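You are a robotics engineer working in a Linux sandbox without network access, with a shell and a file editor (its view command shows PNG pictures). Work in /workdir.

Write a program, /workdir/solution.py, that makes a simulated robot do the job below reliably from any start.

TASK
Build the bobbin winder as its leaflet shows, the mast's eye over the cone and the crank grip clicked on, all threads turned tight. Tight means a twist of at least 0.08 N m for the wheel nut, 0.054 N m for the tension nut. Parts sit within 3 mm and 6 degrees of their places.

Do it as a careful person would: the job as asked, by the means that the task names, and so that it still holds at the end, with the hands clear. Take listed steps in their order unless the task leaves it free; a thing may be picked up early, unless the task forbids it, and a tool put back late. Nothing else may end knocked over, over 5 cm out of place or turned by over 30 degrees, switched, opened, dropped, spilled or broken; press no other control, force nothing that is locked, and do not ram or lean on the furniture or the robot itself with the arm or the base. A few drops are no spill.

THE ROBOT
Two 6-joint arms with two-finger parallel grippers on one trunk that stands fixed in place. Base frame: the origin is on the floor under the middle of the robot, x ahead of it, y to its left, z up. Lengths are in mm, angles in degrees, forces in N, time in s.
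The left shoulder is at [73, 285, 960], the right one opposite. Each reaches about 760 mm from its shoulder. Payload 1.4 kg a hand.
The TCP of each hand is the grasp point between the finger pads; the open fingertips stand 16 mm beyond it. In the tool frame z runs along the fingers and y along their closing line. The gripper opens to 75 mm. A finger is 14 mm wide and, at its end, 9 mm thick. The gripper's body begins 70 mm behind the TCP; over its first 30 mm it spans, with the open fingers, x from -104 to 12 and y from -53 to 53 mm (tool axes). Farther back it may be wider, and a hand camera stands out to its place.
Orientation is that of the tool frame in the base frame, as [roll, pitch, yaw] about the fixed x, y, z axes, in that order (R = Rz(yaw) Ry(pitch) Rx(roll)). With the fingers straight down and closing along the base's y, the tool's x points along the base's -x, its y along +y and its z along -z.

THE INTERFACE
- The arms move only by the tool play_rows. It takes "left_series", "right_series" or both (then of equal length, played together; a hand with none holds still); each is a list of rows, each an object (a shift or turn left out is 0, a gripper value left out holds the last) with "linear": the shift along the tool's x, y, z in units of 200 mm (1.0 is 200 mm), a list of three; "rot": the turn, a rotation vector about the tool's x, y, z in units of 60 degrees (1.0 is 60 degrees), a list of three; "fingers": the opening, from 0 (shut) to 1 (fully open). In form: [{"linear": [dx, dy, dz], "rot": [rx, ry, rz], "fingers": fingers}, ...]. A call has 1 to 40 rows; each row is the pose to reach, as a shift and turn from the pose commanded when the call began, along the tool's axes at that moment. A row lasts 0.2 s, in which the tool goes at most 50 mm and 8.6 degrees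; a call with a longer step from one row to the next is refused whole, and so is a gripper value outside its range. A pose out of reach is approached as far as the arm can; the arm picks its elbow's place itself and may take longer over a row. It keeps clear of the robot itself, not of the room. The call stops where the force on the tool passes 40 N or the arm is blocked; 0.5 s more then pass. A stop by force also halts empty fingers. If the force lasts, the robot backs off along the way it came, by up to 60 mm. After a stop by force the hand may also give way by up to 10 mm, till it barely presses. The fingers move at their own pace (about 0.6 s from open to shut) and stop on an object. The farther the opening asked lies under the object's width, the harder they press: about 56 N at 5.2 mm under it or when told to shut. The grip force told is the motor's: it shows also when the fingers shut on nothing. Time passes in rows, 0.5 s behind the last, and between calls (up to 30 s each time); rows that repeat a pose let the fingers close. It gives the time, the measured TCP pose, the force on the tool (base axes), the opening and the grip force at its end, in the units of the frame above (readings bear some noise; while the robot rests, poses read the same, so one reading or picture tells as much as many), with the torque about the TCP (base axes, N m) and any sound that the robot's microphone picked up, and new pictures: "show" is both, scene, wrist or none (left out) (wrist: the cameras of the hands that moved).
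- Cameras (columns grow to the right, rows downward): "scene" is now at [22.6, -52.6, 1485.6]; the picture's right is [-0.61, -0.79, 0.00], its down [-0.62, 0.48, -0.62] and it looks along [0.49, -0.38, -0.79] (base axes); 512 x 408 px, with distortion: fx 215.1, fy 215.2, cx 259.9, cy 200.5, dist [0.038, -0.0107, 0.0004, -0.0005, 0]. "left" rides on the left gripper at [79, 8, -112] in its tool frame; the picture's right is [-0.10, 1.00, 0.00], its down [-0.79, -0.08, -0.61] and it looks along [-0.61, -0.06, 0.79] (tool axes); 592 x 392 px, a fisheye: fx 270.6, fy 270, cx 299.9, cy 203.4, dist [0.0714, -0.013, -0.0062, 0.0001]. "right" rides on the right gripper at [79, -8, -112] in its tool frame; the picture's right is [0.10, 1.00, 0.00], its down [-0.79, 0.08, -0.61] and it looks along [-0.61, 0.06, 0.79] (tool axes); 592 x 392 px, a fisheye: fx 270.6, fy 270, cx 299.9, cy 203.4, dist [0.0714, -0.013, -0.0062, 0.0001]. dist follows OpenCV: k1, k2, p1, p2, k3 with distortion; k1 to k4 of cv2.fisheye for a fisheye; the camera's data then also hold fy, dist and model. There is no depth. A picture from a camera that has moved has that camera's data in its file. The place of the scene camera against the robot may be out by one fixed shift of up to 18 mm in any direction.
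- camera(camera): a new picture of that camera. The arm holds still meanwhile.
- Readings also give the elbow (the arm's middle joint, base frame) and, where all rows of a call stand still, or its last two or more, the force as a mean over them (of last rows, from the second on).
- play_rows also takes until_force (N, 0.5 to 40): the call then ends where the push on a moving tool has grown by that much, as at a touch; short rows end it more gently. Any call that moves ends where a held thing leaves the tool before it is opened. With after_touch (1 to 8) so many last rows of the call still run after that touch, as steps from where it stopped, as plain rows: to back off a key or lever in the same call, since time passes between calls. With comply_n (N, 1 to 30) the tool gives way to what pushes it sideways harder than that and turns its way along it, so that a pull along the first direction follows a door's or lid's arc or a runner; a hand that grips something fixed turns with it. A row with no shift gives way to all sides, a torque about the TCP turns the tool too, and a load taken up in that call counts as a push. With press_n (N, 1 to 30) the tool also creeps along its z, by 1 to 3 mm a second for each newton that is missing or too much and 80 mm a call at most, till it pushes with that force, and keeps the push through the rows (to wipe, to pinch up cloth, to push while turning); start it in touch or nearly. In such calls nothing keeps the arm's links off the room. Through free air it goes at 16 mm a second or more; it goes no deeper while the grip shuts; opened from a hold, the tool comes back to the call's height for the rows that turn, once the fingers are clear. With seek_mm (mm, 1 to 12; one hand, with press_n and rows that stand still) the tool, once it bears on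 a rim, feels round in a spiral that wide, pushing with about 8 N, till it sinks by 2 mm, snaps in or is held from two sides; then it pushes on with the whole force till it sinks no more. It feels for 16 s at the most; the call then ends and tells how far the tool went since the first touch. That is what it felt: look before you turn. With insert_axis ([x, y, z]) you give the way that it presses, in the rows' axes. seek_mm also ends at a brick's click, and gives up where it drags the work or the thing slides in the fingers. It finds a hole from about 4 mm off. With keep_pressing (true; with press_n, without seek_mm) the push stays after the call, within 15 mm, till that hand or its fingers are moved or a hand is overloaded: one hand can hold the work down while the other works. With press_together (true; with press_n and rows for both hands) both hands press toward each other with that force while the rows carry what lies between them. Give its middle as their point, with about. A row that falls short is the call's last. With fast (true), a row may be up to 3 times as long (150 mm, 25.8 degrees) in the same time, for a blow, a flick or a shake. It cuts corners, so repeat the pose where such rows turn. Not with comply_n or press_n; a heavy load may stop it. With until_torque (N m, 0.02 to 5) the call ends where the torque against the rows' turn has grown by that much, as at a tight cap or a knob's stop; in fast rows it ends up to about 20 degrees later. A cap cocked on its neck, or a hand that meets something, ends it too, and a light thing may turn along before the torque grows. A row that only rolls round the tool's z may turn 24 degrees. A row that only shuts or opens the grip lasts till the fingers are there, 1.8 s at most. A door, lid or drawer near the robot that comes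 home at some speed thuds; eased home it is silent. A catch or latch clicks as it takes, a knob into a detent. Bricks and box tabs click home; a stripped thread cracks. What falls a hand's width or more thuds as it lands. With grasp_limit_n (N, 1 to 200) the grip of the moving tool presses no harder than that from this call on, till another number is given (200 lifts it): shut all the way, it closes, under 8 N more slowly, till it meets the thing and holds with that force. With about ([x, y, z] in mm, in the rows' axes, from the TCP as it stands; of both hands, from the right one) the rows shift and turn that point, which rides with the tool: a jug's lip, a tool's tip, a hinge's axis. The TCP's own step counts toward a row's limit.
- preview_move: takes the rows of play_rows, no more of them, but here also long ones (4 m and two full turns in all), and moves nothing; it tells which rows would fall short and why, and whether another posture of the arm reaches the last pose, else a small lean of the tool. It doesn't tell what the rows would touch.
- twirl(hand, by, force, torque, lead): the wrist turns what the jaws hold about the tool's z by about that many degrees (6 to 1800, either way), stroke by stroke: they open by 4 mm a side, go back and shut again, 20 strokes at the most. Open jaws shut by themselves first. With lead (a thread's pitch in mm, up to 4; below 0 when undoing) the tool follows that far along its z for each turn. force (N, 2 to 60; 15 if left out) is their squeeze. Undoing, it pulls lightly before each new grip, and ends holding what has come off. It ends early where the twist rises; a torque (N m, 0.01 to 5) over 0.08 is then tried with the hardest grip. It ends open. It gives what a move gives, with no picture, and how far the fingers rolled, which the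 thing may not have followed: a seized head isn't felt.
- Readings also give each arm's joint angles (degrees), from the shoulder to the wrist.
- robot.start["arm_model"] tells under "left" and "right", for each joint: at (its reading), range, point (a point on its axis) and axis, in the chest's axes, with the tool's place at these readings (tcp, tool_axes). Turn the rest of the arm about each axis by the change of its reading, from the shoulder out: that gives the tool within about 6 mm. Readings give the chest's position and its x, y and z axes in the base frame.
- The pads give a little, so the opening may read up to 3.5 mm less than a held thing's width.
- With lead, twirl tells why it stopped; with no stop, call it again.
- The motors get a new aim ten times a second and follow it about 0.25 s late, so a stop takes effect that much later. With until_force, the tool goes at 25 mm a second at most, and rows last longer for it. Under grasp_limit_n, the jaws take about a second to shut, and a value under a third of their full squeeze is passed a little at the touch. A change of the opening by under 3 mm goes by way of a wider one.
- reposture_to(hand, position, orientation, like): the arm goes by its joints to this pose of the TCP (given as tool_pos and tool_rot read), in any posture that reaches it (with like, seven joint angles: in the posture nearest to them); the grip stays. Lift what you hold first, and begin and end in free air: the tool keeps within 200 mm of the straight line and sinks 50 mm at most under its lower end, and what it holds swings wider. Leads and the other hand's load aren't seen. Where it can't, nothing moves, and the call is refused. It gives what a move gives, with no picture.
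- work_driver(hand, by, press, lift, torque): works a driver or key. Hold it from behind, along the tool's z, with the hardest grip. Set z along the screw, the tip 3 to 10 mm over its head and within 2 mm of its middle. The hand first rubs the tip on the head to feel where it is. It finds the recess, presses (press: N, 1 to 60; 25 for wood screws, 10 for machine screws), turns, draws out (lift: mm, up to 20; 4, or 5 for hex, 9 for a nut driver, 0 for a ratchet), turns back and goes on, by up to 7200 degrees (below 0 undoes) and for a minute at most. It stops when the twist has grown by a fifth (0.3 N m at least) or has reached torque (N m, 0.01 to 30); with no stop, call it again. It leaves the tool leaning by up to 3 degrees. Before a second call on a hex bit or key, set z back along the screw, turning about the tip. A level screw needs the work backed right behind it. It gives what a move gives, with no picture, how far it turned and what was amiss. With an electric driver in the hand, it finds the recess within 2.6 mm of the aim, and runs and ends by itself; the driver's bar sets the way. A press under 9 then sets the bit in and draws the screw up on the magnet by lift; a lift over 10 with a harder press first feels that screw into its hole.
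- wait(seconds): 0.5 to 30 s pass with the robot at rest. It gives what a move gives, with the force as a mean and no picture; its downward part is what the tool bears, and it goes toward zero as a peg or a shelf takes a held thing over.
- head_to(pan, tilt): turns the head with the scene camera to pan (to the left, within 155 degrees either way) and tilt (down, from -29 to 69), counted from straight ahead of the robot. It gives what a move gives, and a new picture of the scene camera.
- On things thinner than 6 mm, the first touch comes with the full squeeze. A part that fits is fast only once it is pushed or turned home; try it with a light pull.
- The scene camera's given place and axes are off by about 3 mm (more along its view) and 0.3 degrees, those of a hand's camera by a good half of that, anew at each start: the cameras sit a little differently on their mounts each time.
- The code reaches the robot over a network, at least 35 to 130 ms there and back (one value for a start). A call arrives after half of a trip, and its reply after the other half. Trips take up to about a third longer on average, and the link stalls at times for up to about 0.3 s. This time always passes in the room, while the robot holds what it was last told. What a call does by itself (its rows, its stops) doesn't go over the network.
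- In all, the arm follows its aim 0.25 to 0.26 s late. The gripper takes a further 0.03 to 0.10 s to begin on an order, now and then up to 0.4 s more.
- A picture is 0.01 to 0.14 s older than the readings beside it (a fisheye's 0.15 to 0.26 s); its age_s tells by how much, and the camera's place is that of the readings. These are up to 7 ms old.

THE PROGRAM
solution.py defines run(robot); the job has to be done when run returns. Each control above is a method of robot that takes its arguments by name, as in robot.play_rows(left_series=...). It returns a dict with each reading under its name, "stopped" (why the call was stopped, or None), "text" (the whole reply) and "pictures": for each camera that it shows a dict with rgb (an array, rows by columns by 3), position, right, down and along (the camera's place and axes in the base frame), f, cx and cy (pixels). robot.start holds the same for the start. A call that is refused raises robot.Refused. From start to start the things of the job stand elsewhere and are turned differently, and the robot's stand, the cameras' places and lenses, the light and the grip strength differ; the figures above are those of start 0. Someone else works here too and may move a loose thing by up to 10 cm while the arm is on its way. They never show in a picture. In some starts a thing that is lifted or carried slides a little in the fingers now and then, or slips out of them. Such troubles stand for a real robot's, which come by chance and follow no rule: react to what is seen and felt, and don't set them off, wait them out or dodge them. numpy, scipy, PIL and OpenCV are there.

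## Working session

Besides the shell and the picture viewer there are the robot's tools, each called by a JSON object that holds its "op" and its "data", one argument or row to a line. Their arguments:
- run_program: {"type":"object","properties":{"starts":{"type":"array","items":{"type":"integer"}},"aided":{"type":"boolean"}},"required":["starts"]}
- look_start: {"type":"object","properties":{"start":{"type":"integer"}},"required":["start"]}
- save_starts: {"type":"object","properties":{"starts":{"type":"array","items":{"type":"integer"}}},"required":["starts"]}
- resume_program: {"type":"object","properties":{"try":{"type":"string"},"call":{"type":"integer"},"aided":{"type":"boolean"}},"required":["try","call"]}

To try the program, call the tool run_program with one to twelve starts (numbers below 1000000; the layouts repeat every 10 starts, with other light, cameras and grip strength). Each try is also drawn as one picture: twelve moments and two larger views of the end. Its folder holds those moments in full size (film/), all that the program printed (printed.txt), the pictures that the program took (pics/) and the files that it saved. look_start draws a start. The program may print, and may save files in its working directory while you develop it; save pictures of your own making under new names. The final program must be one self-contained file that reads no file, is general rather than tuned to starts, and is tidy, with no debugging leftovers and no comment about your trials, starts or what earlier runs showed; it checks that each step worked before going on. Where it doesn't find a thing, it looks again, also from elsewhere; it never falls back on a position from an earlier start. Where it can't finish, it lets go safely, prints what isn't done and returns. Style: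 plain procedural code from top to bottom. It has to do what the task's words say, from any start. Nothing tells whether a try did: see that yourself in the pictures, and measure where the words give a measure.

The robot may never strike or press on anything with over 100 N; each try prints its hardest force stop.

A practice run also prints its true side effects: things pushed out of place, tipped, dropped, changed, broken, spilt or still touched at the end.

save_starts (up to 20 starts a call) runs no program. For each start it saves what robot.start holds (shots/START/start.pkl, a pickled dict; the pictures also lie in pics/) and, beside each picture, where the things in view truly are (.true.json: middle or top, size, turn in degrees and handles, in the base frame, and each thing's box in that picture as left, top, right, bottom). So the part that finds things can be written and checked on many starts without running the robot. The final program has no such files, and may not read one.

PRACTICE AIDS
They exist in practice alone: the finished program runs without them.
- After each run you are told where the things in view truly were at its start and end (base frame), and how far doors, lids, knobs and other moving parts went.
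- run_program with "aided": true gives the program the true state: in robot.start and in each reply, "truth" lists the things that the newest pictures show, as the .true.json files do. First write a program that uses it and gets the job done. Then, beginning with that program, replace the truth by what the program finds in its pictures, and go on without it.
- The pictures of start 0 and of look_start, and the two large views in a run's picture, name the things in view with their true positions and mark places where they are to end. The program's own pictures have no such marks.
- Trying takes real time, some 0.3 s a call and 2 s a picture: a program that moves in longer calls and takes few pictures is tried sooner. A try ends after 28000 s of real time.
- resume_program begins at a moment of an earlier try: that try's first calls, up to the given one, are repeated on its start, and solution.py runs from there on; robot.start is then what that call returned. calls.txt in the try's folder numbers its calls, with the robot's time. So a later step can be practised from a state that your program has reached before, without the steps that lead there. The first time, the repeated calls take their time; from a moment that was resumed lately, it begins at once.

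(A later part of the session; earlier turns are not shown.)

```bash
cd /workdir; cat src/f_find* 
```

```text
# ------------------------------------------------------------------ finding the parts

def on_bench(points, margin=0.0):
    """Which points lie over the part of the bench where the winder's parts can be."""
    x, y = np.moveaxis(apply(inv(job.bench), points)[..., :2], -1, 0)
    return (x > -430 + margin) & (x < 200) & (y > margin - job.wall) & (y < 160 - margin) & (
        apply(inv(job.leaflet), points)[..., 0] < 200 * (y < (inv(job.bench) @ job.leaflet)[1, 3] - LEAFLET_WIDTH / 2) - margin)


def tints(view):
    """For each pixel, how much lighter, redder and yellower than the table it is."""
    if not hasattr(view, "tints"):
        r, g, b = np.moveaxis(np.log(view.rgb.astype(np.float32) + 10), 2, 0)
        image = np.dstack([(r + g + b) / 3, r - g, g - b])
        uv = np.stack(np.meshgrid(np.arange(4, image.shape[1], 8.0), np.arange(4, image.shape[0], 8.0)), -1)
        table = shown(view, uv) & on_bench(at_height(view, uv, TABLE), 15).reshape(uv.shape[:2])
        cells = sample(image, uv)
        usual = np.median(cells[table if table.sum() > 20 else shown(view, uv)], 0)
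        plain = (table & np.all(abs(cells - usual) < (0.35, 0.06, 0.06), -1)).astype(np.float32)
        light = cv2.GaussianBlur(plain * (cells[..., 0] - usual[0]), (0, 0), 4) / (cv2.GaussianBlur(plain, (0, 0), 4) + 0.02)
        view.tints = image - usual
        view.tints[..., 0] -= cv2.resize(light, image.shape[1::-1])
    return view.tints


def silhouette(view, shape, T, cover):
    """Pixels that a shape at T covers, and the solids in cover leave open."""
    corners = pixels(view, np.vstack([apply(s.T, np.array([(x, y, z) for x in (-1, 1) for y in (-1, 1) for z in s.z[[0, -1]]])
                                            * np.r_[s.half + s.r.max(), 1]) for s in placed(shape, T)]))
    low, high = corners.min(0), corners.max(0)
    step = max(np.sqrt(np.prod(high - low) / 500), 0.7)
    uv = np.stack(np.meshgrid(np.arange(low[0], high[0], step), np.arange(low[1], high[1], step)), -1).reshape(-1, 2)
    uv = uv[shown(view, uv)] if len(uv) else uv
    if len(uv) < 10:
        return uv[:0]
    eye, along = view.T[:3, 3], rays(view, uv)
    covered = np.any([hides(s, eye + 1000 * along, eye) for s in placed(shape, T)], 0)
    for s in cover:
        covered &= ~hides(s, eye + (norm(T[:3, 3] - eye) - 12) * along, eye)
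    return uv[covered]


def likeness(tint, kind):
    """How well pixels match the colour of this kind of thing, from 0 to 1."""
    light, red, yellow = LOOKS[kind]
    hue = np.exp(-0.5 * ((tint[..., 1] - red) ** 2 + (tint[..., 2] - yellow) ** 2) / (0.05 + 0.22 * np.hypot(red, yellow)) ** 2)
    return hue * np.clip(tint[..., 0] / light, 0, 1) if light else hue


def sharpness(view, points):
    """How well a picture shows these points; zero where it doesn't."""
    eye = view.T[:3, 3]
    over_trunk = eye[0] + (points[..., 0] - eye[0]) * (eye[2] - 855) / (eye[2] - points[..., 2]) < 172
    return shown(view, pixels(view, points)) * ~(over_trunk & (eye[2] > 855)) * (200 / norm(points - eye, axis=-1)) ** 3


def best_views(views, point, count):
    rated = sorted(((sharpness(view, point + [(0, 0, 0), (12, 0, 0), (-12, 0, 0), (0, 12, 0), (0, -12, 0)]).min(), i)
                    for i, view in enumerate(views)), reverse=True)
    return [views[i] for rate, i in rated[:count] if rate > 0.15 * rated[0][0]]


def blur_of(view, thing):
    """The doubt about the camera's own pose, as it bears on a thing in the picture."""
    return np.diag(np.repeat([0.3, 0.5 + norm(thing.T[:3, 3] - view.T[:3, 3]) / 200], 3) ** 2)


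def fit_thing(view, thing, search=0.0):
    cover = others(thing, thing.T[:3, 3])
    found = fit(view, thing.shape, thing.T, thing.doubt + blur_of(view, thing), search, cover)
    covered = silhouette(view, thing.shape, found.T, cover)
    found.colour = likeness(sample(tints(view), covered), thing.kind).mean() if len(covered) else 0.0
    found.good = found.score > 0.42 and found.colour > 0.15
    return found


def sight(view, thing, search=0.0):
    """Fits a thing in a picture; a good fit corrects its pose and narrows the doubt about it."""
    found, blur = fit_thing(view, thing, search), blur_of(view, thing)
    if found.good:
        weight = found.info - found.info @ np.linalg.solve(found.info + inv(blur), found.info)
        thing.T = thing.T @ motion(thing.doubt @ np.linalg.solve(thing.doubt + blur, step_of(inv(thing.T) @ found.T)))
        thing.doubt = inv(inv(thing.doubt) + weight)
    return found


def suppose(thing, T, across, tipping=0.3, high=0.3):
    """Takes a thing to be at T, give or take so many mm across, degrees of tipping and mm in height."""
    round_ = lean(T) < 20 and thing.kind not in ("board", "block", "wheel", "mast")
    frame = np.kron(np.eye(2), T[:3, :3])
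    thing.T, thing.doubt = T, frame.T @ np.diag(np.square([tipping, tipping, 0.3 if round_ else 3, across, across, high])) @ frame


def middle_of(thing):
    return apply(thing.T, (-12, -8, 90) if thing.kind == "mast" else (0, 0, thing.shape[0].z[-1] / 2))


CELL = 2.0
BENCH_GRID = np.stack(np.meshgrid(np.arange(-450, 200, CELL), np.arange(-640, 180, CELL), [0], indexing="ij"), -1)[:, :, 0]


def bench_map(views, kind, height):
    """Points of the bench at this height, and how much all pictures together show this kind's colour there."""
    points = apply(job.bench, BENCH_GRID + height * UP)
    total, weights = np.zeros(points.shape[:2]), np.full(points.shape[:2], 0.01)
    for view in views:
        if height not in view.maps:
            view.maps[height] = pixels(view, points).astype(np.float32), sharpness(view, points).astype(np.float16)
        uv, weight = view.maps[height]
        total += weight * cv2.remap(likeness(tints(view), kind).astype(np.float32), uv, None, cv2.INTER_LINEAR)
        weights += weight
    return points, (total / weights).astype(np.float32)


def patches(views, kind, height, half, radius, count, taken):
    """Level poses, best first, of patches of this kind's colour that have the form of a rounded slab."""
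    points, like = bench_map(views, kind, height)
    side = np.arange(-int((max(half) + radius + 14) / CELL), int((max(half) + radius + 14) / CELL) + 1) * CELL
    cells, yaws, scores = np.stack(np.meshgrid(side, side, indexing="ij"), -1), np.arange(0, 180, min(180, 330 / (max(half) + 1e-9))), []
    for yaw in yaws:
        out = norm(np.maximum(abs(cells @ turn("z", yaw)[:2, :2]) - half, 0), axis=-1) - radius
        inside, around = out < 0, (out > 4) & (out < 12)
        scores.append(cv2.filter2D(like, -1, (inside / inside.sum() - 1.3 * around / around.sum()).astype(np.float32)))
    best, found = np.max(scores, 0) * on_bench(points) * np.exp(-(np.maximum(BENCH_GRID[..., 1] - 20, 0) / 70) ** 2), []
    for thing in taken:
        s = placed(thing.shape, thing.T)[0]
        best[norm(np.maximum(abs(apply(inv(s.T), points))[..., :2] - s.half, 0), axis=-1) < s.r.max() + 3] = 0
    while len(found) < count and best.max() > 0.04:
        i, j = np.unravel_index(np.argmax(best), best.shape)
        yaw = heading(job.bench[:3, 0]) + yaws[np.argmax([score[i, j] for score in scores])]
        found.append((best[i, j], shift(*points[i, j, :2], TABLE) @ turn("z", yaw)))
        best[norm(points - points[i, j], axis=-1) < radius + max(half) + 10] = 0
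    return found


def judge(views, thing, search):
    """A guess: how well the thing, as it is supposed to be, explains its best pictures, and its fitted pose."""
    fits = [sight(view, thing, search) for view in best_views(views, middle_of(thing), 3)]
    return Record(rating=sum(found.score + 0.25 * found.colour for found in fits) * 1.1 / (len(fits) + 0.4), T=thing.T, doubt=thing.doubt)


def upright(thing):
    return thing.T is not None and lean(thing.T) < 20


def first(kind):
    return next((thing for thing in job.things if thing.kind == kind and thing.T is not None), None)


def turn_to_crank(views, wheel, within=180):
    """Turns the wheel's pose to where the light top of its crank pin shows; tells whether it showed."""
    poses, light = wheel.T @ turn("z", np.arange(-within, within, 1.5)), 0
    tops, views = apply(poses, [(*CRANK, CRANK_TOP)])[:, 0], best_views(views, wheel.T[:3, 3], 3)
    beside = [apply(poses @ turn("z", angle), [(*CRANK, CRANK_TOP)])[:, 0] for angle in (-10, 10)]
    cover = others(wheel, wheel.T[:3, 3]) + placed(wheel.shape[:1], wheel.T)
    for view in views:
        tint = cv2.GaussianBlur(tints(view), (0, 0), 1.2)
        top, rim = sample(tint, pixels(view, tops)), sample(tint, pixels(view, np.array(beside))).mean(0)
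        free = shown(view, pixels(view, tops)) & ~np.any([hides(s, tops, view.T[:3, 3], 2) for s in cover], 0)
        light = light + free * (top[:, 0] - rim[:, 0] - 0.3 * abs(top[:, 1]) + 0.3 * rim[:, 1]) / len(views)
    if np.max(light) < 0.3:
        return False
    found = fit(views[0], wheel.shape[1:], poses[np.argmax(light)], (0.05, 0.05, 0.05, 1.5, 1.5, 0.1), 1.5, cover)
    wheel.T = found.T if found.score > 0.35 and len(views) == 1 else poses[np.argmax(light)]
    return found.score > 0.35


def guess_upright(views, thing):
    """Guesses about a thing that stands on the table or on one of the board's stands."""
    body, board = thing.shape[0], first("board")
    taken = [t for t in job.things if t is not thing and upright(t) and (t is not board or LOOKS[thing.kind] == WOOD)]
    found, guesses = patches(views, thing.kind, 6 * round(min(0.6 * body.z[-1], 24) / 6), body.half, body.r.max(), 9, taken), []
    places = [(strength, T) for strength, T in found if strength > 0.25 * found[0][0]]
    if board and thing.kind in ("washer", "disc"):
        places += [(0.8, T) for T in board.T @ shift(np.array([-60, 0, 60]), 0, STAND)
                   if all(norm((T - t.T)[:2, 3]) > 15 for t in taken)]
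    for strength, T in places:
        suppose(thing, T, 7)
        if thing.kind == "wheel":
            judge(views, thing, 16)
            turn_to_crank(views, thing)
            suppose(thing, thing.T, 4)
        guesses.append(judge(views, thing, 6 + 0.3 * max(body.r.max(), body.z[-1] / 2, body.half.min())))
        guesses[-1].rating += 0.25 * strength
    return guesses


def guess_rod(views, rod):
    """Guesses about the rod in either end of its block."""
    guesses, block = [], first("block")
    for x in (-25, 25) if block else ():
        suppose(rod, block.T @ shift(x, 0, 6), 1.5, 1.5)
        guesses.append(judge(views, rod, 3))
    return guesses


def ridge(views, starts, ends, radius):
    """How clearly the pictures show a thin bar between each start and end."""
    total = 0
    for view in views:
        points = starts[..., None, :] + np.linspace(0.1, 0.9, 14)[:, None] * (ends - starts)[..., None, :]
        across = unit(np.cross((ends - starts)[..., None, :], points - view.T[:3, 3]))
        uv = pixels(view, points)
        step = pixels(view, points + across) - uv
        reach = radius + 2 / norm(step, axis=-1, keepdims=True)
        middle, left, right = (sample(tints(view), uv + side * reach * step) for side in (0, 1, -1))
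        contrast = np.minimum(norm(middle - left, axis=-1), norm(middle - right, axis=-1)) - 2 * abs(middle[..., 1:]).max(-1) * 0.2
        total = total + (np.clip(contrast, 0, 0.3) * shown(view, uv)).mean(-1)
    return total / max(len(views), 1) / 0.3


def rate_mast(views, poses):
    """How clearly the pictures show the mast's foot, stem and arm in these poses (rows)."""
    foot, neck, bend, eye = np.moveaxis(apply(poses, [(0, 0, 0), (0, 0, MAST_FOOT), (0, 0, MAST_TOP), (*MAST_EYE, MAST_TOP)]), 1, 0)
    sunk = np.maximum(TABLE + 2 - np.minimum(np.minimum(foot[:, 2], bend[:, 2]), eye[:, 2]), 0) / 20 + (eye[:, 2] - TABLE) / 1000
    return np.column_stack([ridge(views, foot, neck, 5), ridge(views, neck, bend, 2), ridge(views, bend, eye, 2) - sunk])


def guess_mast(views, mast):
    """Guesses about the lying mast: first its black foot, then its stem, then its arm."""
    guesses, taken = [], [t for t in job.things if t is not mast and upright(t) and t.kind not in ("block", "rod")]
    for strength, foot in patches(views, "tyre", 6, np.array([16.0, 0.0]), 4.5, 5, taken):
        yaw, rise, side = (a.ravel() for a in np.meshgrid(np.r_[-13:14, 167:194], np.arange(-2, 13, 2.0), (-2, 0, 2)))
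        poses = foot @ turn("z", yaw) @ shift(0, side, 5) @ turn("y", 90 - rise) @ shift(0, 0, -MAST_FOOT / 2)
        stems = ridge(best_views(views, foot[:3, 3], 4), *np.moveaxis(apply(poses, [(0, 0, MAST_FOOT), (0, 0, MAST_TOP)]), 1, 0), 2)
        if stems.max() < 0.15:
            continue
        roll, along = (a.ravel() for a in np.meshgrid(np.arange(0, 360, 4.0), np.arange(-12, 13, 2.0)))
        poses = poses[np.argmax(stems - rise / 300)] @ shift(0, 0, along) @ turn("z", roll)
        near = best_views(views, apply(poses[0], (0, 0, 110)), 4)
        arms = rate_mast(near, poses)[:, 2]
        for _ in range(3):
            T = poses[np.argmax(arms)]
            arms[abs(wrap(roll - roll[np.argmax(arms)])) < 30] = -1
            for size in (1, 0.7, 0.4):
                nudges = motion(job.rng.normal(0, size, (300, 6)) * (1.2, 1.2, 4, 1.5, 1.5, 2) * (np.arange(300) > 0)[:, None])
                tried = T @ shift(0, 0, 60) @ nudges @ shift(0, 0, -60)
                shows = rate_mast(near, tried)
                T, shows = tried[np.argmax(shows.sum(1))], shows[np.argmax(shows.sum(1))]
            if shows.min() > 0.15:
                suppose(mast, T, 2, 2, 1.5)
                guesses.append(judge(views, mast, 0))
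                guesses[-1].rating += 0.3 * shows.min() + 0.1 * strength
    return guesses


def guesses_about(views, thing):
    guesses = {"mast": guess_mast, "rod": guess_rod}.get(thing.kind, guess_upright)(views, thing)
    thing.T = None
    return sorted(guesses, key=lambda guess: -guess.rating)


def find(views, thing):
    """Finds a thing in these pictures; where they leave a doubt, it adds closer ones of the likeliest places."""
    checked = []
    for _ in range(6):
        guesses = guesses_about(views, thing)
        if not guesses:
            return False
        best = guesses[0]
        rival = max([g.rating for g in guesses if norm((g.T - best.T) @ (-30, 0, 0, 1) if thing.kind == "mast" else (g.T - best.T)[:3, 3]) > 15
                     and thing.kind != "disc"], default=0)
        unchecked = [g for g in guesses if all(norm((g.T - T)[:3, 3]) > 25 for T in checked)]
        if best.rating > max(0.8, rival + 0.2) or best.rating > 0.7 and not any(g is best for g in unchecked):
            thing.T, thing.doubt = best.T, best.doubt
            return True
        if not unchecked:
            return False
        thing.T = unchecked[0].T
        checked.append(thing.T)
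        views.append(look_at(middle_of(thing), 200, before=best_views(views, middle_of(thing), 1), skip=[thing]))
    thing.T = None
    return False


def find_parts(views):
    """Finds the plainest things first, since they tell where the others can't be."""
    for kind in ("wheel", "cone", "board", "block", "rod", "washer", "disc", "disc", "seat", "crank grip", "bobbin",
                 "tension nut", "tyre", "wheel nut", "mast", "spindle", "spring"):
        find(views, new_thing(kind))
```

```bash
cd /workdir; cat src/g_plan*; cat dev/hook.py dev/aid.py; cat dev/lg.sh
```

```text
# ------------------------------------------------------------------ choosing a grasp

# For each kind: its width where it is held, and how far over its foot the fingers' lowest corner may be.
GRIPS = {"washer": (22, [-2]), "wheel": (26, [13]), "wheel nut": (22, [2]), "crank grip": (17, [17]),
         "spindle": (18, [12]), "tyre": (27, [2]), "bobbin": (20, [1]), "disc": (26, [-2]), "spring": (11, [4]),
         "tension nut": (18, [2]), "rod": (6, [35, 50, 65]), "seat": (20, [10]), "cone": (29, [45, 62]),
         "mast": (4, [48, 70, 95, 120])}
MAST_ARM_HOLDS = [SHAPES["mast"][2].T @ shift(0, 0, along) for along in (10, 25, 40)]
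TILTS, SPINS = np.r_[-150:-20:10, -20:60:5, 60:151:10], np.arange(0, 360, 10.0)
PAD = 9.0           # from the TCP to the middle of the fingertips
MARGIN = 14.0       # by which the fingers open wider than a part
LIFT = 40.0
HOPELESS = 200.0    # a cost at which a move isn't tried


def grasps_of(part, T):
    """Tool poses in the frame of a part at T, by hold and tilt, and by spin."""
    holds = [shift(0, 0, low) for low in GRIPS[part.kind][1]] + (MAST_ARM_HOLDS if part.kind == "mast" else [])
    holds = np.array([hold @ turn("z", heading((T @ hold)[2])) for hold in holds])
    height = 7 * (abs(np.cos(np.radians(TILTS))) + abs(np.sin(np.radians(TILTS))))
    tilted = shift(0, 0, height) @ pointing(0, TILTS) @ shift(0, 0, -PAD)
    return (holds[:, None, None] @ turn("z", SPINS) @ tilted[:, None]).reshape(-1, len(SPINS), 4, 4)


def floor_under(points, below, part):
    """The height of the table, or of the highest flat top lower than below, under each point."""
    floor = np.full(points.shape[:-1], TABLE)
    for thing in job.things:
        for s in placed(thing.shape[:1], thing.T) if thing is not part and upright(thing) else ():
            if s.r[0] + s.half.min() > 20:
                top = s.T[2, 3] + s.z[1]
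                over = norm(np.maximum(abs(apply(inv(s.T), points)[..., :2]) - s.half, 0), axis=-1) < s.r[0] + 2
                floor = np.where(over & (top < below), np.maximum(floor, top), floor)
    return floor


def over_floor(tools, part):
    """How far the tools must be raised to clear what the part lies on, and how far the fingertips then reach under their middle."""
    half = GRIPS[part.kind][0] / 2
    tips = apply(tools, [(x, side * (half + y), 16) for y in (1, 6) for side in (1, -1) for x in (7, -7)]
                 + [(x, side * (half + 10), z) for side in (1, -1) for x, z in FINGER_STEPS])
    middle = apply(tools, [(0, 0, PAD)])[..., 2]
    floor = floor_under(tips, middle + 2, part)
    lift = np.maximum((floor - tips[..., 2]).max(-1), 0)
    higher = np.maximum(tips[..., :2, 2].min(-1), tips[..., 2:4, 2].min(-1))
    return lift, np.maximum(middle[..., 0], floor.max(-1) + 3) - lift - higher


def tools_for(part, T, grasps):
    return shift(0, 0, over_floor(T @ grasps, part)[0]) @ T @ grasps


def backed_off(tools):
    return shift(0, 0, 12) @ tools @ shift(0, 0, -40)


def crowding(middles, radii, slabs):
    """The cost of coming near the slabs; the first axis counts the poses along one way."""
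    return 30 * np.sum(np.exp(-np.maximum(clearance(middles, radii, slabs, 15.0).min(0), -12) / 3) - np.exp(-5), -1)


def rate_tools(hand, tools, part, rise, slabs, own=()):
    """The cost of coming to each tool pose with open fingers, and of going up from it by rise."""
    ways = np.array([shift(0, 0, 4) @ tools, tools @ shift(0, 0, -18), backed_off(tools)]
                    + [shift(0, 0, up) @ tools for up in np.linspace(0, rise, int(rise / 30) + 2)[1:]])
    q = joints_for(hand, ways)
    room, cost = room_in_joints(hand, q).min(0), np.full(tools.shape[:-2], np.inf)
    fine = (room > 0) & (tools[..., 2, 2] < 0.1)
    for some in np.array_split(np.flatnonzero(fine), fine.sum() // 400 + 1) if fine.any() else ():
        joints, count = q.reshape(len(ways), -1, 6)[:, some], 2 * len(FINGER_BALLS)
        middles, radii = arm_balls(hand, joints, hand_balls(GRIPS[part.kind][0] + MARGIN))
        cost.flat[some] = (crowding(middles[..., :count, :], radii[:count], slabs[1:]) + crowding(middles[:3], radii, own)
                           + crowding(middles[..., count:, :], radii[count:] + 3, slabs)
                           + np.maximum(8 - room.flat[some], 0) + np.sum((joints[0, :, 4:] / (45, 75)) ** 2, -1))
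    return cost


def rate_sight(hand, tools, spots, part):
    """The cost of what stands between the hand's camera and these spots."""
    eyes = (tools @ mount(hand))[..., :3, 3]
    return 1.5 * np.maximum(8 - sight_gaps(eyes, spots[..., None, :], obstacles(skip=[part], room=False)), 0)


def rate_taking(hand, part, T, skip=()):
    """The grasps with which a part at T can be taken, and their costs."""
    grasps = grasps_of(part, T)
    tools, bite = tools_for(part, T, grasps), over_floor(T @ grasps, part)[1]
    cost, fine = np.full(bite.shape, np.inf), bite > 0.3
    cost[fine] = 40 * np.exp(-bite[fine] / 1.2) + rate_tools(
        hand, tools[fine], part, LIFT, obstacles(hand, [part, *skip], parked=True), slabs_of([(s, 0) for s in placed(part.shape, T)]))
    fine = cost < HOPELESS
    if fine.any():
        cost[fine] += rate_sight(hand, tools[fine], apply(tools[fine], [(0, 0, PAD)])[:, 0], part)
    if len(part.shape) == 1:
        fine &= cost == cost.min(1, keepdims=True)
    order = np.argsort(cost[fine])[:200]
    return grasps[fine][order], cost[fine][order]


def rate_aiming(hand, grasps):
    """The cost of guiding a part's foot in these grasps: the camera must show it, and steeply."""
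    eye = grasps @ mount(hand)
    slant = np.degrees(np.arccos(unit(eye[..., :3, 3])[..., 2]))
    sideways, down, _ = np.moveaxis(unit(inv(eye)[..., :3, 3]), -1, 0)
    return ((slant / 55) ** 8 + (norm(grasps[..., :3, 3], axis=-1) / 50) ** 2
            + 200 * np.maximum(np.maximum(down - 0.15, -0.55 - down), np.maximum(abs(sideways) - 0.4, 0)))


def rate_putting(hand, part, grasps, goal):
    """The cost of bringing the part to each of the goal's poses (columns) in each grasp (rows)."""
    tools = goal.poses @ grasps[:, None]
    cost = rate_tools(hand, tools, part, goal.rise, obstacles(hand, [part], parked=True)) + goal.costs
    fine = cost < HOPELESS
    if goal.step and fine.any():
        up = shift(0, 0, goal.step.mouth - goal.step.rest + 4)
        cost[fine] += rate_sight(hand, up @ tools[fine], (up @ goal.poses[0])[:3, 3], part)
        cost += rate_aiming(hand, grasps)[:, None]
    return cost


def with_stroke(cost):
    """Adds to the cost of each spin that of turning on clockwise from it."""
    ahead = np.maximum.accumulate([np.roll(cost, k, -1) for k in range(1, 17)])
    return cost + 0.6 * np.minimum(ahead - np.minimum(cost, HOPELESS), 60).clip(0).mean(0)


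def rate_carrying(part, T, goal):
    """For each of the goal's poses, the best plan to bring the part there from T."""
    plans = [Record(cost=np.inf, to=to) for to in goal.poses]
    for hand in HANDS:
        grasps, taking = rate_taking(hand, part, T)
        if len(grasps):
            putting = rate_putting(hand, part, grasps, goal)
            costs = taking[:, None] + (with_stroke(putting) if goal.step and goal.step.twist else putting)
            for plan, column in zip(plans, costs.T):
                if column.min() < plan.cost:
                    vars(plan).update(cost=column.min(), hand=hand, grasp=grasps[np.argmin(column)])
    return sorted(plans, key=lambda plan: plan.cost)


def goal_of(step, part):
    """The poses in which a step may leave its part, with their costs and the height to come down from."""
    yaws, costs = SPINS, 0.0
    if step.kind == "wheel":
        yaws = np.arange(100.0, 261, 20)
        costs = (abs(wrap(heading(job.base.T[:3, 0]) + yaws - heading(-job.base.T[:3, 3]))) / 60) ** 2
    if step.kind == "mast":
        yaws = np.array([yaw for yaw in (0, 90, 180, 270) if part.seat is None or abs(wrap(yaw - heading(part.seat[:3, 0]))) > 45])
        costs = 30.0 * (yaws != 0)
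    place = apply(first(step.host).T, (*step.at, step.rest))
    return Record(poses=pose(job.base.T[:3, :3], place) @ turn("z", yaws), costs=costs, rise=step.top - step.rest + 15, step=step)


def free_places(part, count):
    """A goal of some poses in which the part can rest on the table, away from everything else."""
    rests = np.eye(4)[None]
    if part.kind == "wheel":
        rests = turn("z", np.arange(0, 360, 45))
    if part.kind == "mast":
        rests = (turn("z", np.arange(0, 360, 20))[:, None] @ shift(-90, 0, 5.6) @ turn("y", 91)
                 @ turn("z", np.array([94, -94]) - heading(MAST_EYE))).reshape(-1, 4, 4)
    x, y = np.meshgrid(np.arange(-400, -20, 20.0), np.arange(60 - job.wall, -10, 20.0))
    poses = (job.bench @ shift(x.ravel(), y.ravel(), 0)[:, None] @ rests).reshape(-1, 4, 4)
    poses[:, 2, 3] += TABLE - job.bench[2, 3]
    poses = np.random.default_rng(len(job.sightings)).permutation(poses)[:4000]
    balls = part_balls(part.shape)
    middles = apply(poses, balls[:, :3])
    gaps = clearance(middles, balls[:, 3], obstacles(skip=[part])[1:], 70.0).min(-1)
    reach = np.min([norm(middles.mean(1) - shoulder(hand), axis=-1) for hand in HANDS], 0)
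    costs = 40 * np.exp(-gaps / 14) + 100 * (~on_bench(middles, 25).all(1) | (middles[..., 0].min(1) < 270) | (gaps < 12))
    chosen = np.argsort(np.round((costs + ((reach - 460) / 60) ** 2) / 5), kind="stable")[:count]
    return Record(poses=poses[chosen], costs=costs[chosen], rise=LIFT, step=None)


def plan_detour(part, goal):
    """The best plan to lay the part down elsewhere, with the cost of taking it on from there to the goal."""
    plans = [plan for plan in rate_carrying(part, part.T, free_places(part, 60 if part.kind == "mast" else 12))[:14] if plan.cost < HOPELESS]
    for plan in plans:
        plan.onward = min(rate_carrying(part, plan.to, goal)[0].cost, HOPELESS) if goal else 0.0
    return min(plans, key=lambda plan: plan.cost + plan.onward, default=None)


def hindrance(part):
    """The loose thing that lies on the part or on the base, or badly hinders taking the part, or None."""
    def cost_without(skip):
        return min(np.min(rate_taking(hand, part, part.T, skip)[1], initial=HOPELESS) for hand in HANDS)

    balls, cost = part_balls(placed(part.shape, part.T)), cost_without([])
    over_base = np.vstack([part_balls(placed([bar((-110, y, 10), (120, y, 10), 6)], job.base.T)) for y in (-48, -24, 0, 24, 48)])
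    balls = np.vstack([balls, over_base])
    for thing in sorted(job.things, key=lambda t: t.kind != "mast"):
        if thing is not part and thing.kind in GRIPS and thing.T is not None and thing.seat is None:
            slabs = slabs_of([(s, 0) for s in placed(thing.shape, thing.T)])
            on_top = clearance(balls[:, :3] + np.arange(4, 60, 5)[:, None, None] * UP, balls[:, 3], slabs).min() < 1
            near = norm(middle_of(thing) - middle_of(part)) < 220
            if on_top and not upright(thing) or near and cost > 30 and cost_without([thing]) < cost - 25:
                return thing
    return None

# ---- dev only
import pickle as _pk, time as _time, sys as _sys, traceback as _tb, os as _os
np.set_printoptions(precision=2,suppress=True,linewidth=200)
class _Proxy:
    def __init__(s,robot): s.r=robot; s.start=robot.start; s.Refused=robot.Refused; s.n=0; s.f=open('calls.pkl','wb'); s.truth={}; s.note('start',{},robot.start); s.last=robot.start
    def note(s,name,k,r):
        if r.get('truth'): s.newest=r['truth']
        for t in r.get('truth',[]):
            key=t['name']
            if key=='tension disc':
                ds=[k_ for k_ in s.truth if k_.startswith(key)]; near=[k_ for k_ in ds if norm(np.subtract(s.truth[k_]['centre'],t['centre']))<5]
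                key=near[0] if near else key+str(len(ds))
            s.truth[key]=t
        rr=dict(r); rr['pictures']={c:{a:b for a,b in p.items() if a!='rgb'} for c,p in r.get('pictures',{}).items()}
        _pk.dump(('call',s.n,name,k,rr),s.f); s.f.flush(); s.last=r if 'clock' in r else s.last
    def __getattr__(s,name):
        def f(**k):
            s.n+=1; r=getattr(s.r,name)(**k); s.note(name,k,r); return r
        return f
def log(*a):
    t=' '.join(str(round(float(x),2)) if isinstance(x,(float,np.floating)) else str(x) for x in a)
    with open('log.txt','a') as f: f.write(f'[{job.robot.n} {job.robot.last["clock"]:.0f}] {t}\n')
def save(*a): _pk.dump(a,job.robot.f); job.robot.f.flush()
_view_of=view_of
def view_of(picture,hand=None):
    v=_view_of(picture,hand); v.n=job.robot.n; save('view',v.n,{k:x for k,x in vars(v).items() if k not in('rgb','open','slopes','maps','tints')},{h:(a.fault,a.mount) for h,a in job.arms.items()}); return v
_fit=fit
def fit(view,shape,T,spread,search=0.,cover=(),guesses=(np.eye(4),)):
    f=_fit(view,shape,T,spread,search,cover,guesses); name=[k for k,x in SHAPES.items() if x is shape]; f.name=name
    if _sys._getframe(1).f_code.co_name not in _QUIET: save('fit',view.n,name[0] if name else shape,T,f.T,f.score,f.count,view.T,list(cover))
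    return f
_QUIET=set()
def checkpoint(tag):
    log('CHECKPOINT',tag); st={k:v for k,v in vars(job).items() if k not in('robot',)}
    _pk.dump((st,job.robot.truth),open(f'ckpt_{job.robot.n}.pkl','wb'))
def restore(robot,path):
    st,truth=_pk.load(open(path,'rb')); vars(job).clear(); vars(job).update(st); job.robot=robot; robot.truth=truth; robot.n=int(path.split('_')[-1][:-4]); robot.newest=[]
    for t in job.things:
        if t.kind in SHAPES and not getattr(t,'own_shape',False): t.shape=SHAPES[t.kind]
_run=globals().get('run')
def run(robot):
    p=_Proxy(robot); job.robot=p; t0=_time.process_time()
    try: (globals().get('main') or _run)(p)
    except Exception: log(_tb.format_exc()); print(_tb.format_exc()[-400:])
    log('END cpu',_time.process_time()-t0)
def sounds(): return [l for l in job.robot.last['text'].split(chr(10)) if not l.startswith(('left','right','chest','head','clock'))]
def resume(robot,run,n):
    restore(robot,_glob.glob(f'/workdir/runs/{run}_*/ckpt_{n}.pkl')[0]); r=robot.wait(seconds=0.5); was={h:a.q for h,a in job.arms.items()}; note_readings(r)
    for h in HANDS:
        if abs(was[h]-job.arms[h].q).max()>0.3: log('resume differs',h,job.arms[h].q-was[h]); take_over(h,r)
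import glob as _glob
NAMES={'washer':'thrust washer','wheel':'drive wheel','wheel nut':'wheel nut','crank grip':'crank grip','spindle':'winder spindle','tyre':'rubber tyre','bobbin':'plastic bobbin','disc':'tension disc0','disc2':'tension disc1','spring':'tension spring','tension nut':'tension nut','rod':'cone rod','seat':'cone seat','cone':'winding cone'}
def true_base():
    b=job.robot.truth.get('winder base'); return b and shift(*b['centre'][:2],TABLE)@turn('z',b['yaw'])
def true_of(part,origin=None):
    if true_base() is None or where(part) is None: return None
    n=NAMES.get(part.kind,'thread mast').rstrip('0'); off=true_base()@inv(job.base.T); p=apply(off,where(part)[:3,3])
    ts=[t for t in job.robot.newest if t['name']==n]
    if not ts: return None
    t=min(ts,key=lambda t:norm(np.array(t['centre'])-p)); c=apply(inv(true_base()),t['centre'])
    c=c-[0,0,t['size'][2]/2] if part.kind!='mast' else c-(inv(job.base.T)@where(part))[:3,:3]@[-29,-20.5,79]
    return np.r_[c-(0 if origin is None else origin),t['tilt'],wrap(t['yaw']-heading(true_base()[:3,0]))].round(1)
def inb(T): return (inv(job.base.T)@T)[:3,3]
def tl(T): return int(round((180-lean(T))*np.sign(-T[2,0])))
def wrapf(name,after=None,before=None):
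    f=globals()[name]
    def g(*a,**k):
        if before: before(*a,**k)
        r=f(*a,**k)
        if after: after(r,*a,**k)
        return r
    globals()[name]=g
_QUIET|={'sight_held_'}
def _m(r,hand,part,step,touching=False):
    log('  touch' if touching else '  near',r[1].round(1),'true',true_of(part,inb(first(step.host).T@shift(*step.at,step.mouth))),'lean',round(lean(where(part)),1),'slip',step_of(inv(part.grasped)@part.in_hand)[3:].round(1),'sc',job.hs,job.bs,'F',np.round(job.robot.last[hand+'_wrist_force']))
wrapf('measure',_m)
wrapf('sight_held',lambda r,*a,**k:setattr(job,'hs',round(r.score,2)))
wrapf('sight_base',lambda r,*a,**k:setattr(job,'bs',round(r.score,2)))
wrapf('pick',lambda r,hand,part,G:log(' picked w',job.arms[hand].width,'sc',job.hs,'slip',step_of(inv(part.grasped)@part.in_hand).round(1),'err',true_of(part,inb(where(part)))),lambda hand,part,G:log(' pick',part.kind,hand,'tilt',tl(part.T@G),'at',G[:3,3].round(0)))
def _ft(r,view,thing,search=0.):
    c=_sys._getframe(2).f_code.co_name; c2=_sys._getframe(3).f_code.co_name
    if c=='pick' or c2=='inspect': log('  see',thing.kind,c if c=='pick' else c2,'sc',r.score,'col',r.colour,'moved',(r.T-thing.T)[:3,3].round(1))
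wrapf('fit_thing',_ft)
wrapf('find',lambda r,views,th:log(' find',th.kind,r,len(views),true_of(th,inb(th.T)) if r else ''))
wrapf('find_again',None,lambda th:log(' FIND AGAIN',th.kind))
wrapf('lay_down',lambda r,hand,part,T:log(' laid',part.kind,T[:3,3].round(0),'err',true_of(part,inb(T))))
wrapf('is_seated',lambda r,hand,part,step:log(' seated',r,'true',true_of(part,np.r_[inb(first(step.host).T@shift(*step.at,0))[:2],0])))
wrapf('sight_mounted',lambda r,view,base,thing,*a:log('   mounted',thing.kind,r.score,r.count,(inv(base)@r.T)[:3,3].round(1),'lean',round(lean(inv(base)@r.T),1)) if a else None)
def _o(r,hand,centre,deg,*a,**k):
    if deg<0: log('  stroke',deg,'M',r[hand+'_moment'],'lag',(joints_for(hand,job.arms[hand].aim,AS_READ)-job.arms[hand].q).round(1),'w',job.arms[hand].width,r['stopped'])
wrapf('orbit',_o)
wrapf('push_down',lambda r,hand,p,n:log('  push',n,'F',job.robot.last[hand+'_wrist_force'],'tool',tool(hand)[:3,3].round(1)))
def _c(r,control,**k):
    s=[l for l in sounds() if l.strip() and 'picture' not in l]
    if r.get('stopped') or any(w in r['text'] for w in ('click','thud','crack','heard','sound')): log('  TEXT',r.get('stopped'),s)
wrapf('call',_c)
def begin(robot):
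    wake(robot); views=survey_room()
    for h in HANDS: log(h,job.arms[h].fault.round(1),sum(s.hand==h and s.site is not None for s in job.sightings))
    if true_base() is not None: log('base off',step_of(inv(true_base())@job.base.T),'wall',job.wall)
    find_parts(views); job.unknown=[]; checkpoint('survey')
def do_steps(which,tries=3):
    out=''
    for i in which:
        step=STEPS[i]; part=next(t for t in job.things if t.kind==step.kind and (t.seat is None or t.kind=='mast')); ok=False
        for n in range(tries):
            log('STEP',i,step.kind,n)
            try:
                if fit_on(part,step): ok=True; break
            except Trouble as e:
                log('TROUBLE',e)
                try: recover(part)
                except Trouble as e: log('TROUBLE in recover',e)
        out+=f'{step.kind}:{n if ok else "FAIL"} '
        if any(a.holds for a in job.arms.values()): break
        checkpoint(step.kind)
    print(out)
#!/bin/sh
# lg.sh start [from-line-pattern]
f=$(ls -d /workdir/runs/*_start$1 | tail -1)/log.txt
if [ -n "$2" ]; then sed -n "/$2/,\$p" $f; else cat $f; fi | sed 's/np.float64//g; s/  */ /g; s/\[ /[/g; s/\. / /g; s/\.\]/]/g; s/-0 /0 /g; s/; the commanded.*//' | cut -c1-${W:-170}
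```

```bash
cd /workdir; cat src/e_room*; cat dev/exp9.py; cat dev/masttest.py
```

```text
# ------------------------------------------------------------------ the room

LEAFLET_WIDTH, LEAFLET_LEAN = 416.0, 20.0
LEAFLET = [solid([(0.1, 0), (0.1, 312)], at=turn("y", LEAFLET_LEAN) @ shift(1.5, 0, 0), half=(1.5, LEAFLET_WIDTH / 2))]
TRUNK = [(box((-250, -400, 800), (165, 400, 855)), 8.0)] + [
    (solid([(55, -110), (55, 40)], at=shift(*shoulder(hand))), 8.0) for hand in HANDS]


def flat_map(view, frame, xs, ys):
    """The picture laid on a grid in the frame's xy plane, as log colours; NaN where it shows nothing."""
    x, y = np.meshgrid(xs, ys, indexing="ij")
    uv = pixels(view, apply(frame, np.stack([x, y, 0 * x], -1)))
    return np.where(shown(view, uv)[..., None], np.log(sample(view.rgb, uv).astype(np.float32) + 10), np.nan)


def band(grey, rows, columns):
    """For each cell, the mean over a rectangle that is given relative to it."""
    mean = cv2.blur(grey, (columns[1] - columns[0], rows[1] - rows[0]))
    return np.roll(mean, (-(rows[0] + rows[1]) // 2, -(columns[0] + columns[1]) // 2), (0, 1))


def best_place(view, centre, yaws, reach, rate, z=0.0):
    """The level pose round centre that rate likes best; rate gets a grey map with cells of 4 mm."""
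    grid, best = np.arange(-reach - 300, reach + 300, 4.0), (-np.inf, None)
    for yaw in yaws:
        frame = shift(centre[0], centre[1], TABLE) @ turn("z", yaw)
        grey = flat_map(view, frame @ shift(0, 0, z), grid, grid).mean(2)
        scores = rate(np.nan_to_num(grey, nan=np.nanmedian(grey)).astype(np.float32))[75:-75, 75:-75]
        i, j = np.unravel_index(np.argmax(scores), scores.shape)
        if scores[i, j] > best[0]:
            best = scores[i, j], frame @ shift(grid[i + 75], grid[j + 75], 0)
    return best


def rate_base(grey):
    """A dark, even plate of 260 x 100 mm with something lighter on all sides."""
    inside = np.maximum.reduce([band(grey, (a, a + 15), (-10, 10)) for a in (-30, -15, 0, 15)])
    sides = [band(grey, (a, a + 28), c) for a in (-28, 0) for c in ((-19, -15), (15, 19))]
    sides += [band(grey, r, (-10, 10)) for r in ((-39, -35), (35, 39))]
    steps = np.minimum(np.array(sides) - inside, 0.5)
    return steps.mean(0) + steps.min(0)


def rate_leaflet(grey):
    """The light foot of the leaflet, with the darker table before it."""
    steps = [band(grey, (0, 3), (c, c + 26)) - band(grey, (-3, 0), (c, c + 26)) for c in range(-52, 52, 26)]
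    return np.minimum(steps, 0.7).mean(0)


def centre_leaflet(view, leaflet):
    """Shifts the leaflet along its foot to where its two sides show."""
    ys, half = np.arange(-340, 340, 2.0), int(LEAFLET_WIDTH / 4)
    grey = flat_map(view, leaflet @ turn("y", LEAFLET_LEAN - 90), np.arange(10, 150, 4.0), ys).mean(2)
    rise = np.clip(np.nan_to_num(grey[:, 4:] - grey[:, :-4]), -0.5, 0.5).sum(0)
    return leaflet @ shift(0, ys[half + 2:][np.argmax(rise[:-2 * half] - rise[2 * half:])], 0)


def find_tape(view):
    """The bench's frame: on the rightmost yellow tape, with x along it and away from the robot."""
    ys, found = np.arange(-700, 500, 3.0), []
    for yaw in np.arange(-85, 85, 1.0):
        r, g, b = np.moveaxis(flat_map(view, turn("z", yaw) @ shift(0, 0, TABLE), np.arange(200, 900, 8.0), ys), 2, 0)
        yellow = np.nan_to_num(g - b - abs(r - g))
        ridge = np.clip(yellow - np.maximum(np.roll(yellow, 5, 1), np.roll(yellow, -5, 1)), -0.02, 0.25).mean(0)
        found += [(score, yaw, y) for score, y in zip(np.convolve(ridge, [0.25, 0.5, 0.25], "same"), ys) if score > 0.02]
    score, yaw, y = max(found, default=(0, 0, 0))
    score, yaw, y = max([f for f in found if f[0] > 0.6 * score and f[2] < y - 300] or [(score, yaw, y)])
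    return score, turn("z", yaw) @ shift(0, y, TABLE)


def find_bench(view):
    """The poses of the bench (level with the leaflet's foot), the leaflet and the base, or None."""
    tape_score, bench = find_tape(view)
    yaw = heading(bench[:3, 0])
    leaflet_score, leaflet = max((best_place(view, apply(bench, (x, -250, 0)), yaw + np.arange(-7, 8), 100, rate_leaflet)
                                  for x in (550, 700, 850)), key=lambda found: found[0])
    leaflet = centre_leaflet(view, leaflet)
    bench = bench @ shift((inv(bench) @ leaflet)[0, 3], 0, 0)
    _, base = best_place(view, apply(bench, (-170, -220, 0)), range(0, 180, 5), 140, rate_base, 15)
    base_score, base = best_place(view, base[:3, 3], heading(base[:3, 0]) + np.arange(-4, 5), 16, rate_base, 15)
    return (bench, leaflet, base) if tape_score > 0.04 and leaflet_score > 0.3 and base_score > 0.25 else None


def find_wall(views, bench):
    """How far right of the tape the table meets the side wall."""
    ys, steps = np.arange(-650, -550, 2.0), 0
    for view in views:
        grey = flat_map(view, bench, np.arange(-380, 120, 5.0), ys).mean(2)
        steps = steps + np.clip(np.nan_to_num(np.roll(grey, 3, 1) - np.roll(grey, -3, 1)), -0.3, 0.3).sum(0)
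    return -ys[4:-4][np.argmax(np.convolve(steps, np.ones(5), "same")[4:-4])]


def set_room(bench, leaflet, wall, doubt):
    """Notes the fixed obstacles, each with a padding for the doubt about its place."""
    job.bench, job.leaflet, job.wall = bench, leaflet, wall
    other_leaflet = [solid([(0.1, 0), (0.1, 312)], at=turn("y", LEAFLET_LEAN) @ shift(1.5, 380, 0), half=(1.5, 300))]
    job.room = [(box((-400, -1200, 700), (1500, 1200, TABLE)), 0.0), *TRUNK,
                (placed([box((-1500, -wall - 200, -100), (900, -wall, 900))], bench)[0], doubt),
                (placed(LEAFLET, leaflet)[0], doubt), (placed(other_leaflet, bench)[0], 22.0)]


def sight_gaps(eyes, target, slabs):
    """How narrowly the line from each eye to the target passes the obstacles."""
    share = np.linspace(0.1, 0.88, 20)[:, None]
    return clearance(eyes[..., None, :] + share * (target - eyes[..., None, :]), np.zeros(20), slabs, 15.0).min(-1)


def viewpoints(hand, target, distances):
    """Free tool poses from which the hand's camera shows the target above the fingers."""
    distance, tilt, yaw = (a.ravel() for a in np.meshgrid(distances, range(-30, 50, 10), range(-60, 61, 15)))
    middle = apply(job.arms[hand].mount, unit(np.array([0, -0.38, 1])) * distance[:, None])
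    tools = shift(*target) @ pointing(heading(target - shoulder(hand)) + yaw, tilt) @ pose(place=-middle)
    tools = tools[gaps_at(hand, tools, 75, obstacles(hand, parked=True), load_of(hand)).min(-1) > 25]
    return tools[sight_gaps((tools @ mount(hand))[:, :3, 3], target, slabs_of(TRUNK)) > 0] if len(tools) else tools


def rate_views(hand, target, distance, before=(), skip=()):
    """Viewpoints and their costs: best from this distance, steeply, and not as in the pictures before."""
    tools = viewpoints(hand, target, distance * np.array([1, 1.2, 1.5, 1.9]))
    if not len(tools):
        return tools, np.zeros(0)
    eyes = (tools @ mount(hand))[:, :3, 3]
    away = unit(eyes - target)
    cost = norm(eyes - target, axis=1) / distance + 1.2 * (1 - away[:, 2]) + (joints_for(hand, tools)[:, 5] / 130) ** 2
    cost += np.maximum(10 - sight_gaps(eyes, target, obstacles(skip=skip, room=False)), 0) / 8
    for view in before:
        cost += np.maximum(0.7 - norm(away - unit(view.T[:3, 3] - target), axis=1), 0) * 2
    return tools, cost


def look_at(target, distance, hands=HANDS, before=(), skip=()):
    """A picture of the target from the hand that sees it best."""
    options = [(c + 0.15 * is_parked(hand), hand, T) for hand in hands for T, c in zip(*rate_views(hand, target, distance, before, skip))]
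    if not options:
        raise Trouble("no hand can look at that place")
    _, hand, T = min(options, key=lambda option: option[0])
    travel(hand, T, None if job.arms[hand].holds else 75)
    return look(hand)


def scan_bench():
    """Pictures that cover the bench between the leaflet, the wall and the other kit."""
    targets = [apply(job.bench, (x, y, 10)) for y, xs in zip(np.linspace(30, 110 - job.wall, 3), [(-130, -320), (-320, -130), (-70, -300)])
               for x in xs]
    return [look_at(target, 270) for target in targets]


def others(thing, near, reach=260):
    """The solids of the other things round a place."""
    return [s for t in job.things if t is not thing and t.T is not None and norm(where(t)[:2, 3] - near[:2]) < reach
            for s in placed(t.shape, where(t))]


def sight_base(view, search=0.0, keep=True):
    """Fits the base in a picture, widening the search as needed, and keeps a good fit for the calibration."""
    base, cover = job.base, others(job.base, job.base.T[:3, 3])
    found = fit(view, base.shape, base.T, (0.6, 0.6, 0.6, 3, 3, 2), 0, cover)
    if search > 0 or found.score < 0.55:
        wide = [turn("z", a) @ shift(0, 0, z) for a in (-6, -3, 0, 3, 6) for z in (-12, 0, 12)]
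        again = fit(view, base.shape, base.T, (3, 3, 4, 30, 30, 12), search or 8, cover, wide if search else wide[7:8])
        found = again if again.score > found.score + 0.02 else found
    found.good = found.score > 0.5 and found.count > 70
    if found.good and keep:
        remember(found, base)
    return found


def where(thing):
    for hand, arm in job.arms.items():
        if arm.holds is thing:
            return tool(hand) @ thing.in_hand
    return thing.T


def calibrate_arm(hand):
    """Looks at the base from several sides; gives the pictures."""
    spots, views, been = viewpoints(hand, job.base.T[:3, 3], (230, 300, 380, 470)), [], []
    if not len(spots):
        return views
    distance = norm(spots[:, :3, 3] - job.base.T[:3, 3], axis=1)
    joints = joints_for(hand, spots)
    been.append(np.argmin(abs(distance - 220) + 3 * abs(joints[:, 5]) + abs(lean(spots) - 170)))
    for _ in range(5):
        been.append(np.argmax(norm(joints[:, None] - joints[been], axis=2).min(1) - 0.15 * distance))
    for spot in spots[been[:1] + sorted(been[1:], key=lambda i: joints[i, 5])]:
        travel(hand, spot, 75)
        view = look(hand)
        fingers = fit_fingers(view)
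        if fingers.score > 0.45:
            remember(fingers)
        known = sum(s.hand == hand and s.site is job.base for s in job.sightings)
        if not any(s.site for s in job.sightings):
            job.base.T = max((job.base.T @ turn("z", a) for a in (0, 180)),
                             key=lambda T: fit(view, job.base.shape, T, (3, 3, 4, 30, 30, 10), 45).score)
        sight_base(view, 45 if known < 2 else 20)
        calibrate()
        views.append(view)
    return views


def new_thing(kind, T=None):
    thing = Record(kind=kind, shape=SHAPES[kind], T=T, doubt=None, seat=None)
    job.things.append(thing)
    return thing


def wake(robot):
    """Takes over the robot's start readings and draws both arms back."""
    vars(job).clear()
    vars(job).update(robot=robot, things=[], sightings=[], heard=[], room=TRUNK, unknown=[], rng=np.random.default_rng(0), arms={
        hand: Record(q=None, aim=None, play=0.0, fault=USUAL_FAULT, holds=None) for hand in HANDS})
    note_readings(robot.start)
    for hand, arm in job.arms.items():
        arm.mount = inv(arm.aim) @ camera_pose(robot.start["pictures"][hand])
    for hand in HANDS:
        take_over(hand, robot.start)
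    for hand in HANDS:
        slide(hand, parking(hand), 25)


def survey_room():
    """Finds the bench and the base with the head camera, then calibrates both arms on the base."""
    first = job.robot.start["head pan, tilt"][0]
    for pan, tilt in ((first, 55), (first - 20, 50), (first + 20, 50), (0, 45)):
        scene = view_of(call("head_to", pan=pan, tilt=tilt)["pictures"]["scene"])
        found = find_bench(scene)
        if found:
            break
    else:
        raise Trouble("the bench and the winder's base were not found")
    bench, leaflet, base = found
    wall = find_wall([scene], bench)
    set_room(bench, leaflet, wall, 25.0)
    job.base, views = new_thing("base", base), []
    job.unknown = [(placed([box((-430, -wall, 0), (0, 150, 80))], bench)[0], 0.0)]
    for hand in sorted(HANDS, key=lambda h: norm(shoulder(h) - base[:3, 3])):
        views += calibrate_arm(hand)[:1]
    for view in scan_bench():
        sight_base(view, 20)
        views.append(view)
    calibrate()
    for view in views:
        view.T = eye_of(view)
    offset = shift(*(job.base.T - base)[:3, 3])
    set_room(offset @ bench, offset @ leaflet, find_wall(views, offset @ bench), 7.0)
    return views

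def trials(hand,part,step,yaw,todo):
    arm=job.arms[hand]; out=[]
    mouth = pose(job.base.T[:3, :3], apply(first(step.host).T, (*step.at, step.mouth)))
    over=lambda p: mouth@shift(*p)@turn('z',yaw)@inv(part.in_hand)
    now=lambda: apply(inv(mouth),where(part)[:3,3]).round(1)
    travel(hand, over(16*UP)); mouth,miss=measure(hand,part,step); drift=np.zeros(3)
    for k,(e,cfg) in enumerate(todo):
        e=np.r_[e,0]
        follow(hand, way_down(hand, over(e-drift+5 * UP), 7))
        if k%3==0: mouth,miss=measure(hand,part,step)
        follow(hand, way_down(hand, over(e-drift+1.5*UP), 4)); a=now()
        force_through(hand,loaded(hand,over(e-drift),part.in_hand[:3,3],-2.5*np.array([.3,.6,1,1,1])[:,None]*UP)); seq=[a,now()]
        for j in range(4):
            if seq[-1][2]<-1.8: break
            if cfg=='seek':
                r=call('play_rows',**{hand+'_series':[{}]*2},press_n=5,seek_mm=4,insert_axis=(-tool(hand)[2,:3]).tolist()); log('SEEK',sounds(),now()); measure(hand,part,step,True); return
            rub(hand,part,over(e-drift),*cfg); seq.append(now())
        log('TRIAL',e[:2],cfg,'IN' if seq[-1][2]<-1.8 else 'out',len(seq)-2,*seq); out.append(len(seq)-2 if seq[-1][2]<-1.8 else 'x')
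        if k<2: measure(hand,part,step,True)
        h=now()[2]; relax(hand); slide(hand,shift(0,0,14-h)@tool(hand),4)
    print(part.kind,out)
def main(robot):
    begin(robot); k=int(_os.getcwd().split('start')[-1])%10
    if k==3: step=STEPS[11]
    elif k==4: step=STEPS[4]
    else: do_steps([0,1],2); step=STEPS[3]
    part=first(step.kind)
    for n in range(3):
        try: hand,goal=fetch(part,step); break
        except Trouble as e: log('TROUBLE',e); recover(part)
    start=np.argmin(rate_putting(hand, part, inv(part.in_hand)[None], goal)[0]); yaw=heading((inv(job.base.T) @ goal.poses[start])[:3, 0])
    cfgs=[(1.5,2.5,.2,3),(2.5,2.5,.2,3),(1.5,4.,.2,3),(2.,2.5,0.,3),(2.,2.5,.2,2),(2.,2.5,.2,5)]
    es=[(0,0),(1.,0),(-.5,.9),(-.5,-.9)]
    trials(hand,part,step,yaw,[(es[(i+j)%4],c) for i in range(3) for j,c in enumerate(cfgs)]+[((1.2,1.),'seek')]*2)
exec(open('/workdir/dev/common.py').read())
ims=[]
for arg in sys.argv[1:]:
    r,ns=arg.split(':'); run,L=load(r); ck=sorted(glob.glob(run+'/ckpt*'),key=lambda f:int(f.split('_')[-1][:-4]))[0]
    allv=[e[1] for e in L if e[0]=='view' and e[2]['hand']]; nck=int(ck.split('_')[-1][:-4])
    ns=[n for n in allv if n<=nck] if ns=='s' else [int(n) for n in ns.split(',')]
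    views=[get_view(run,L,n) for n in ns]
    st,truth=pickle.load(open(ck,'rb')); vars(job).update(st); job.rng=np.random.default_rng(0)
    for v in views: v.T=eye_of(v)
    mast=[t for t in job.things if t.kind=='mast'][0]; mast.T=None; t=time.time(); gs=guesses_about(views,mast)
    print(arg,len(views),f'{time.time()-t:.1f}s',[(round(g.rating,2),rate_mast(best_views(views,apply(g.T,(0,0,110)),4),g.T[None])[0].round(2).tolist()) for g in gs[:4]])
    if gs:
        for v in (best_views(views,apply(gs[0].T,(0,0,110)),2)*2)[:2]: ims.append(label(crop(v,mast.shape,gs[0].T,(-15,-10,100),110,310),f'{arg} {v.n} {gs[0].rating:.2f}'))
sheet(ims,6)
```

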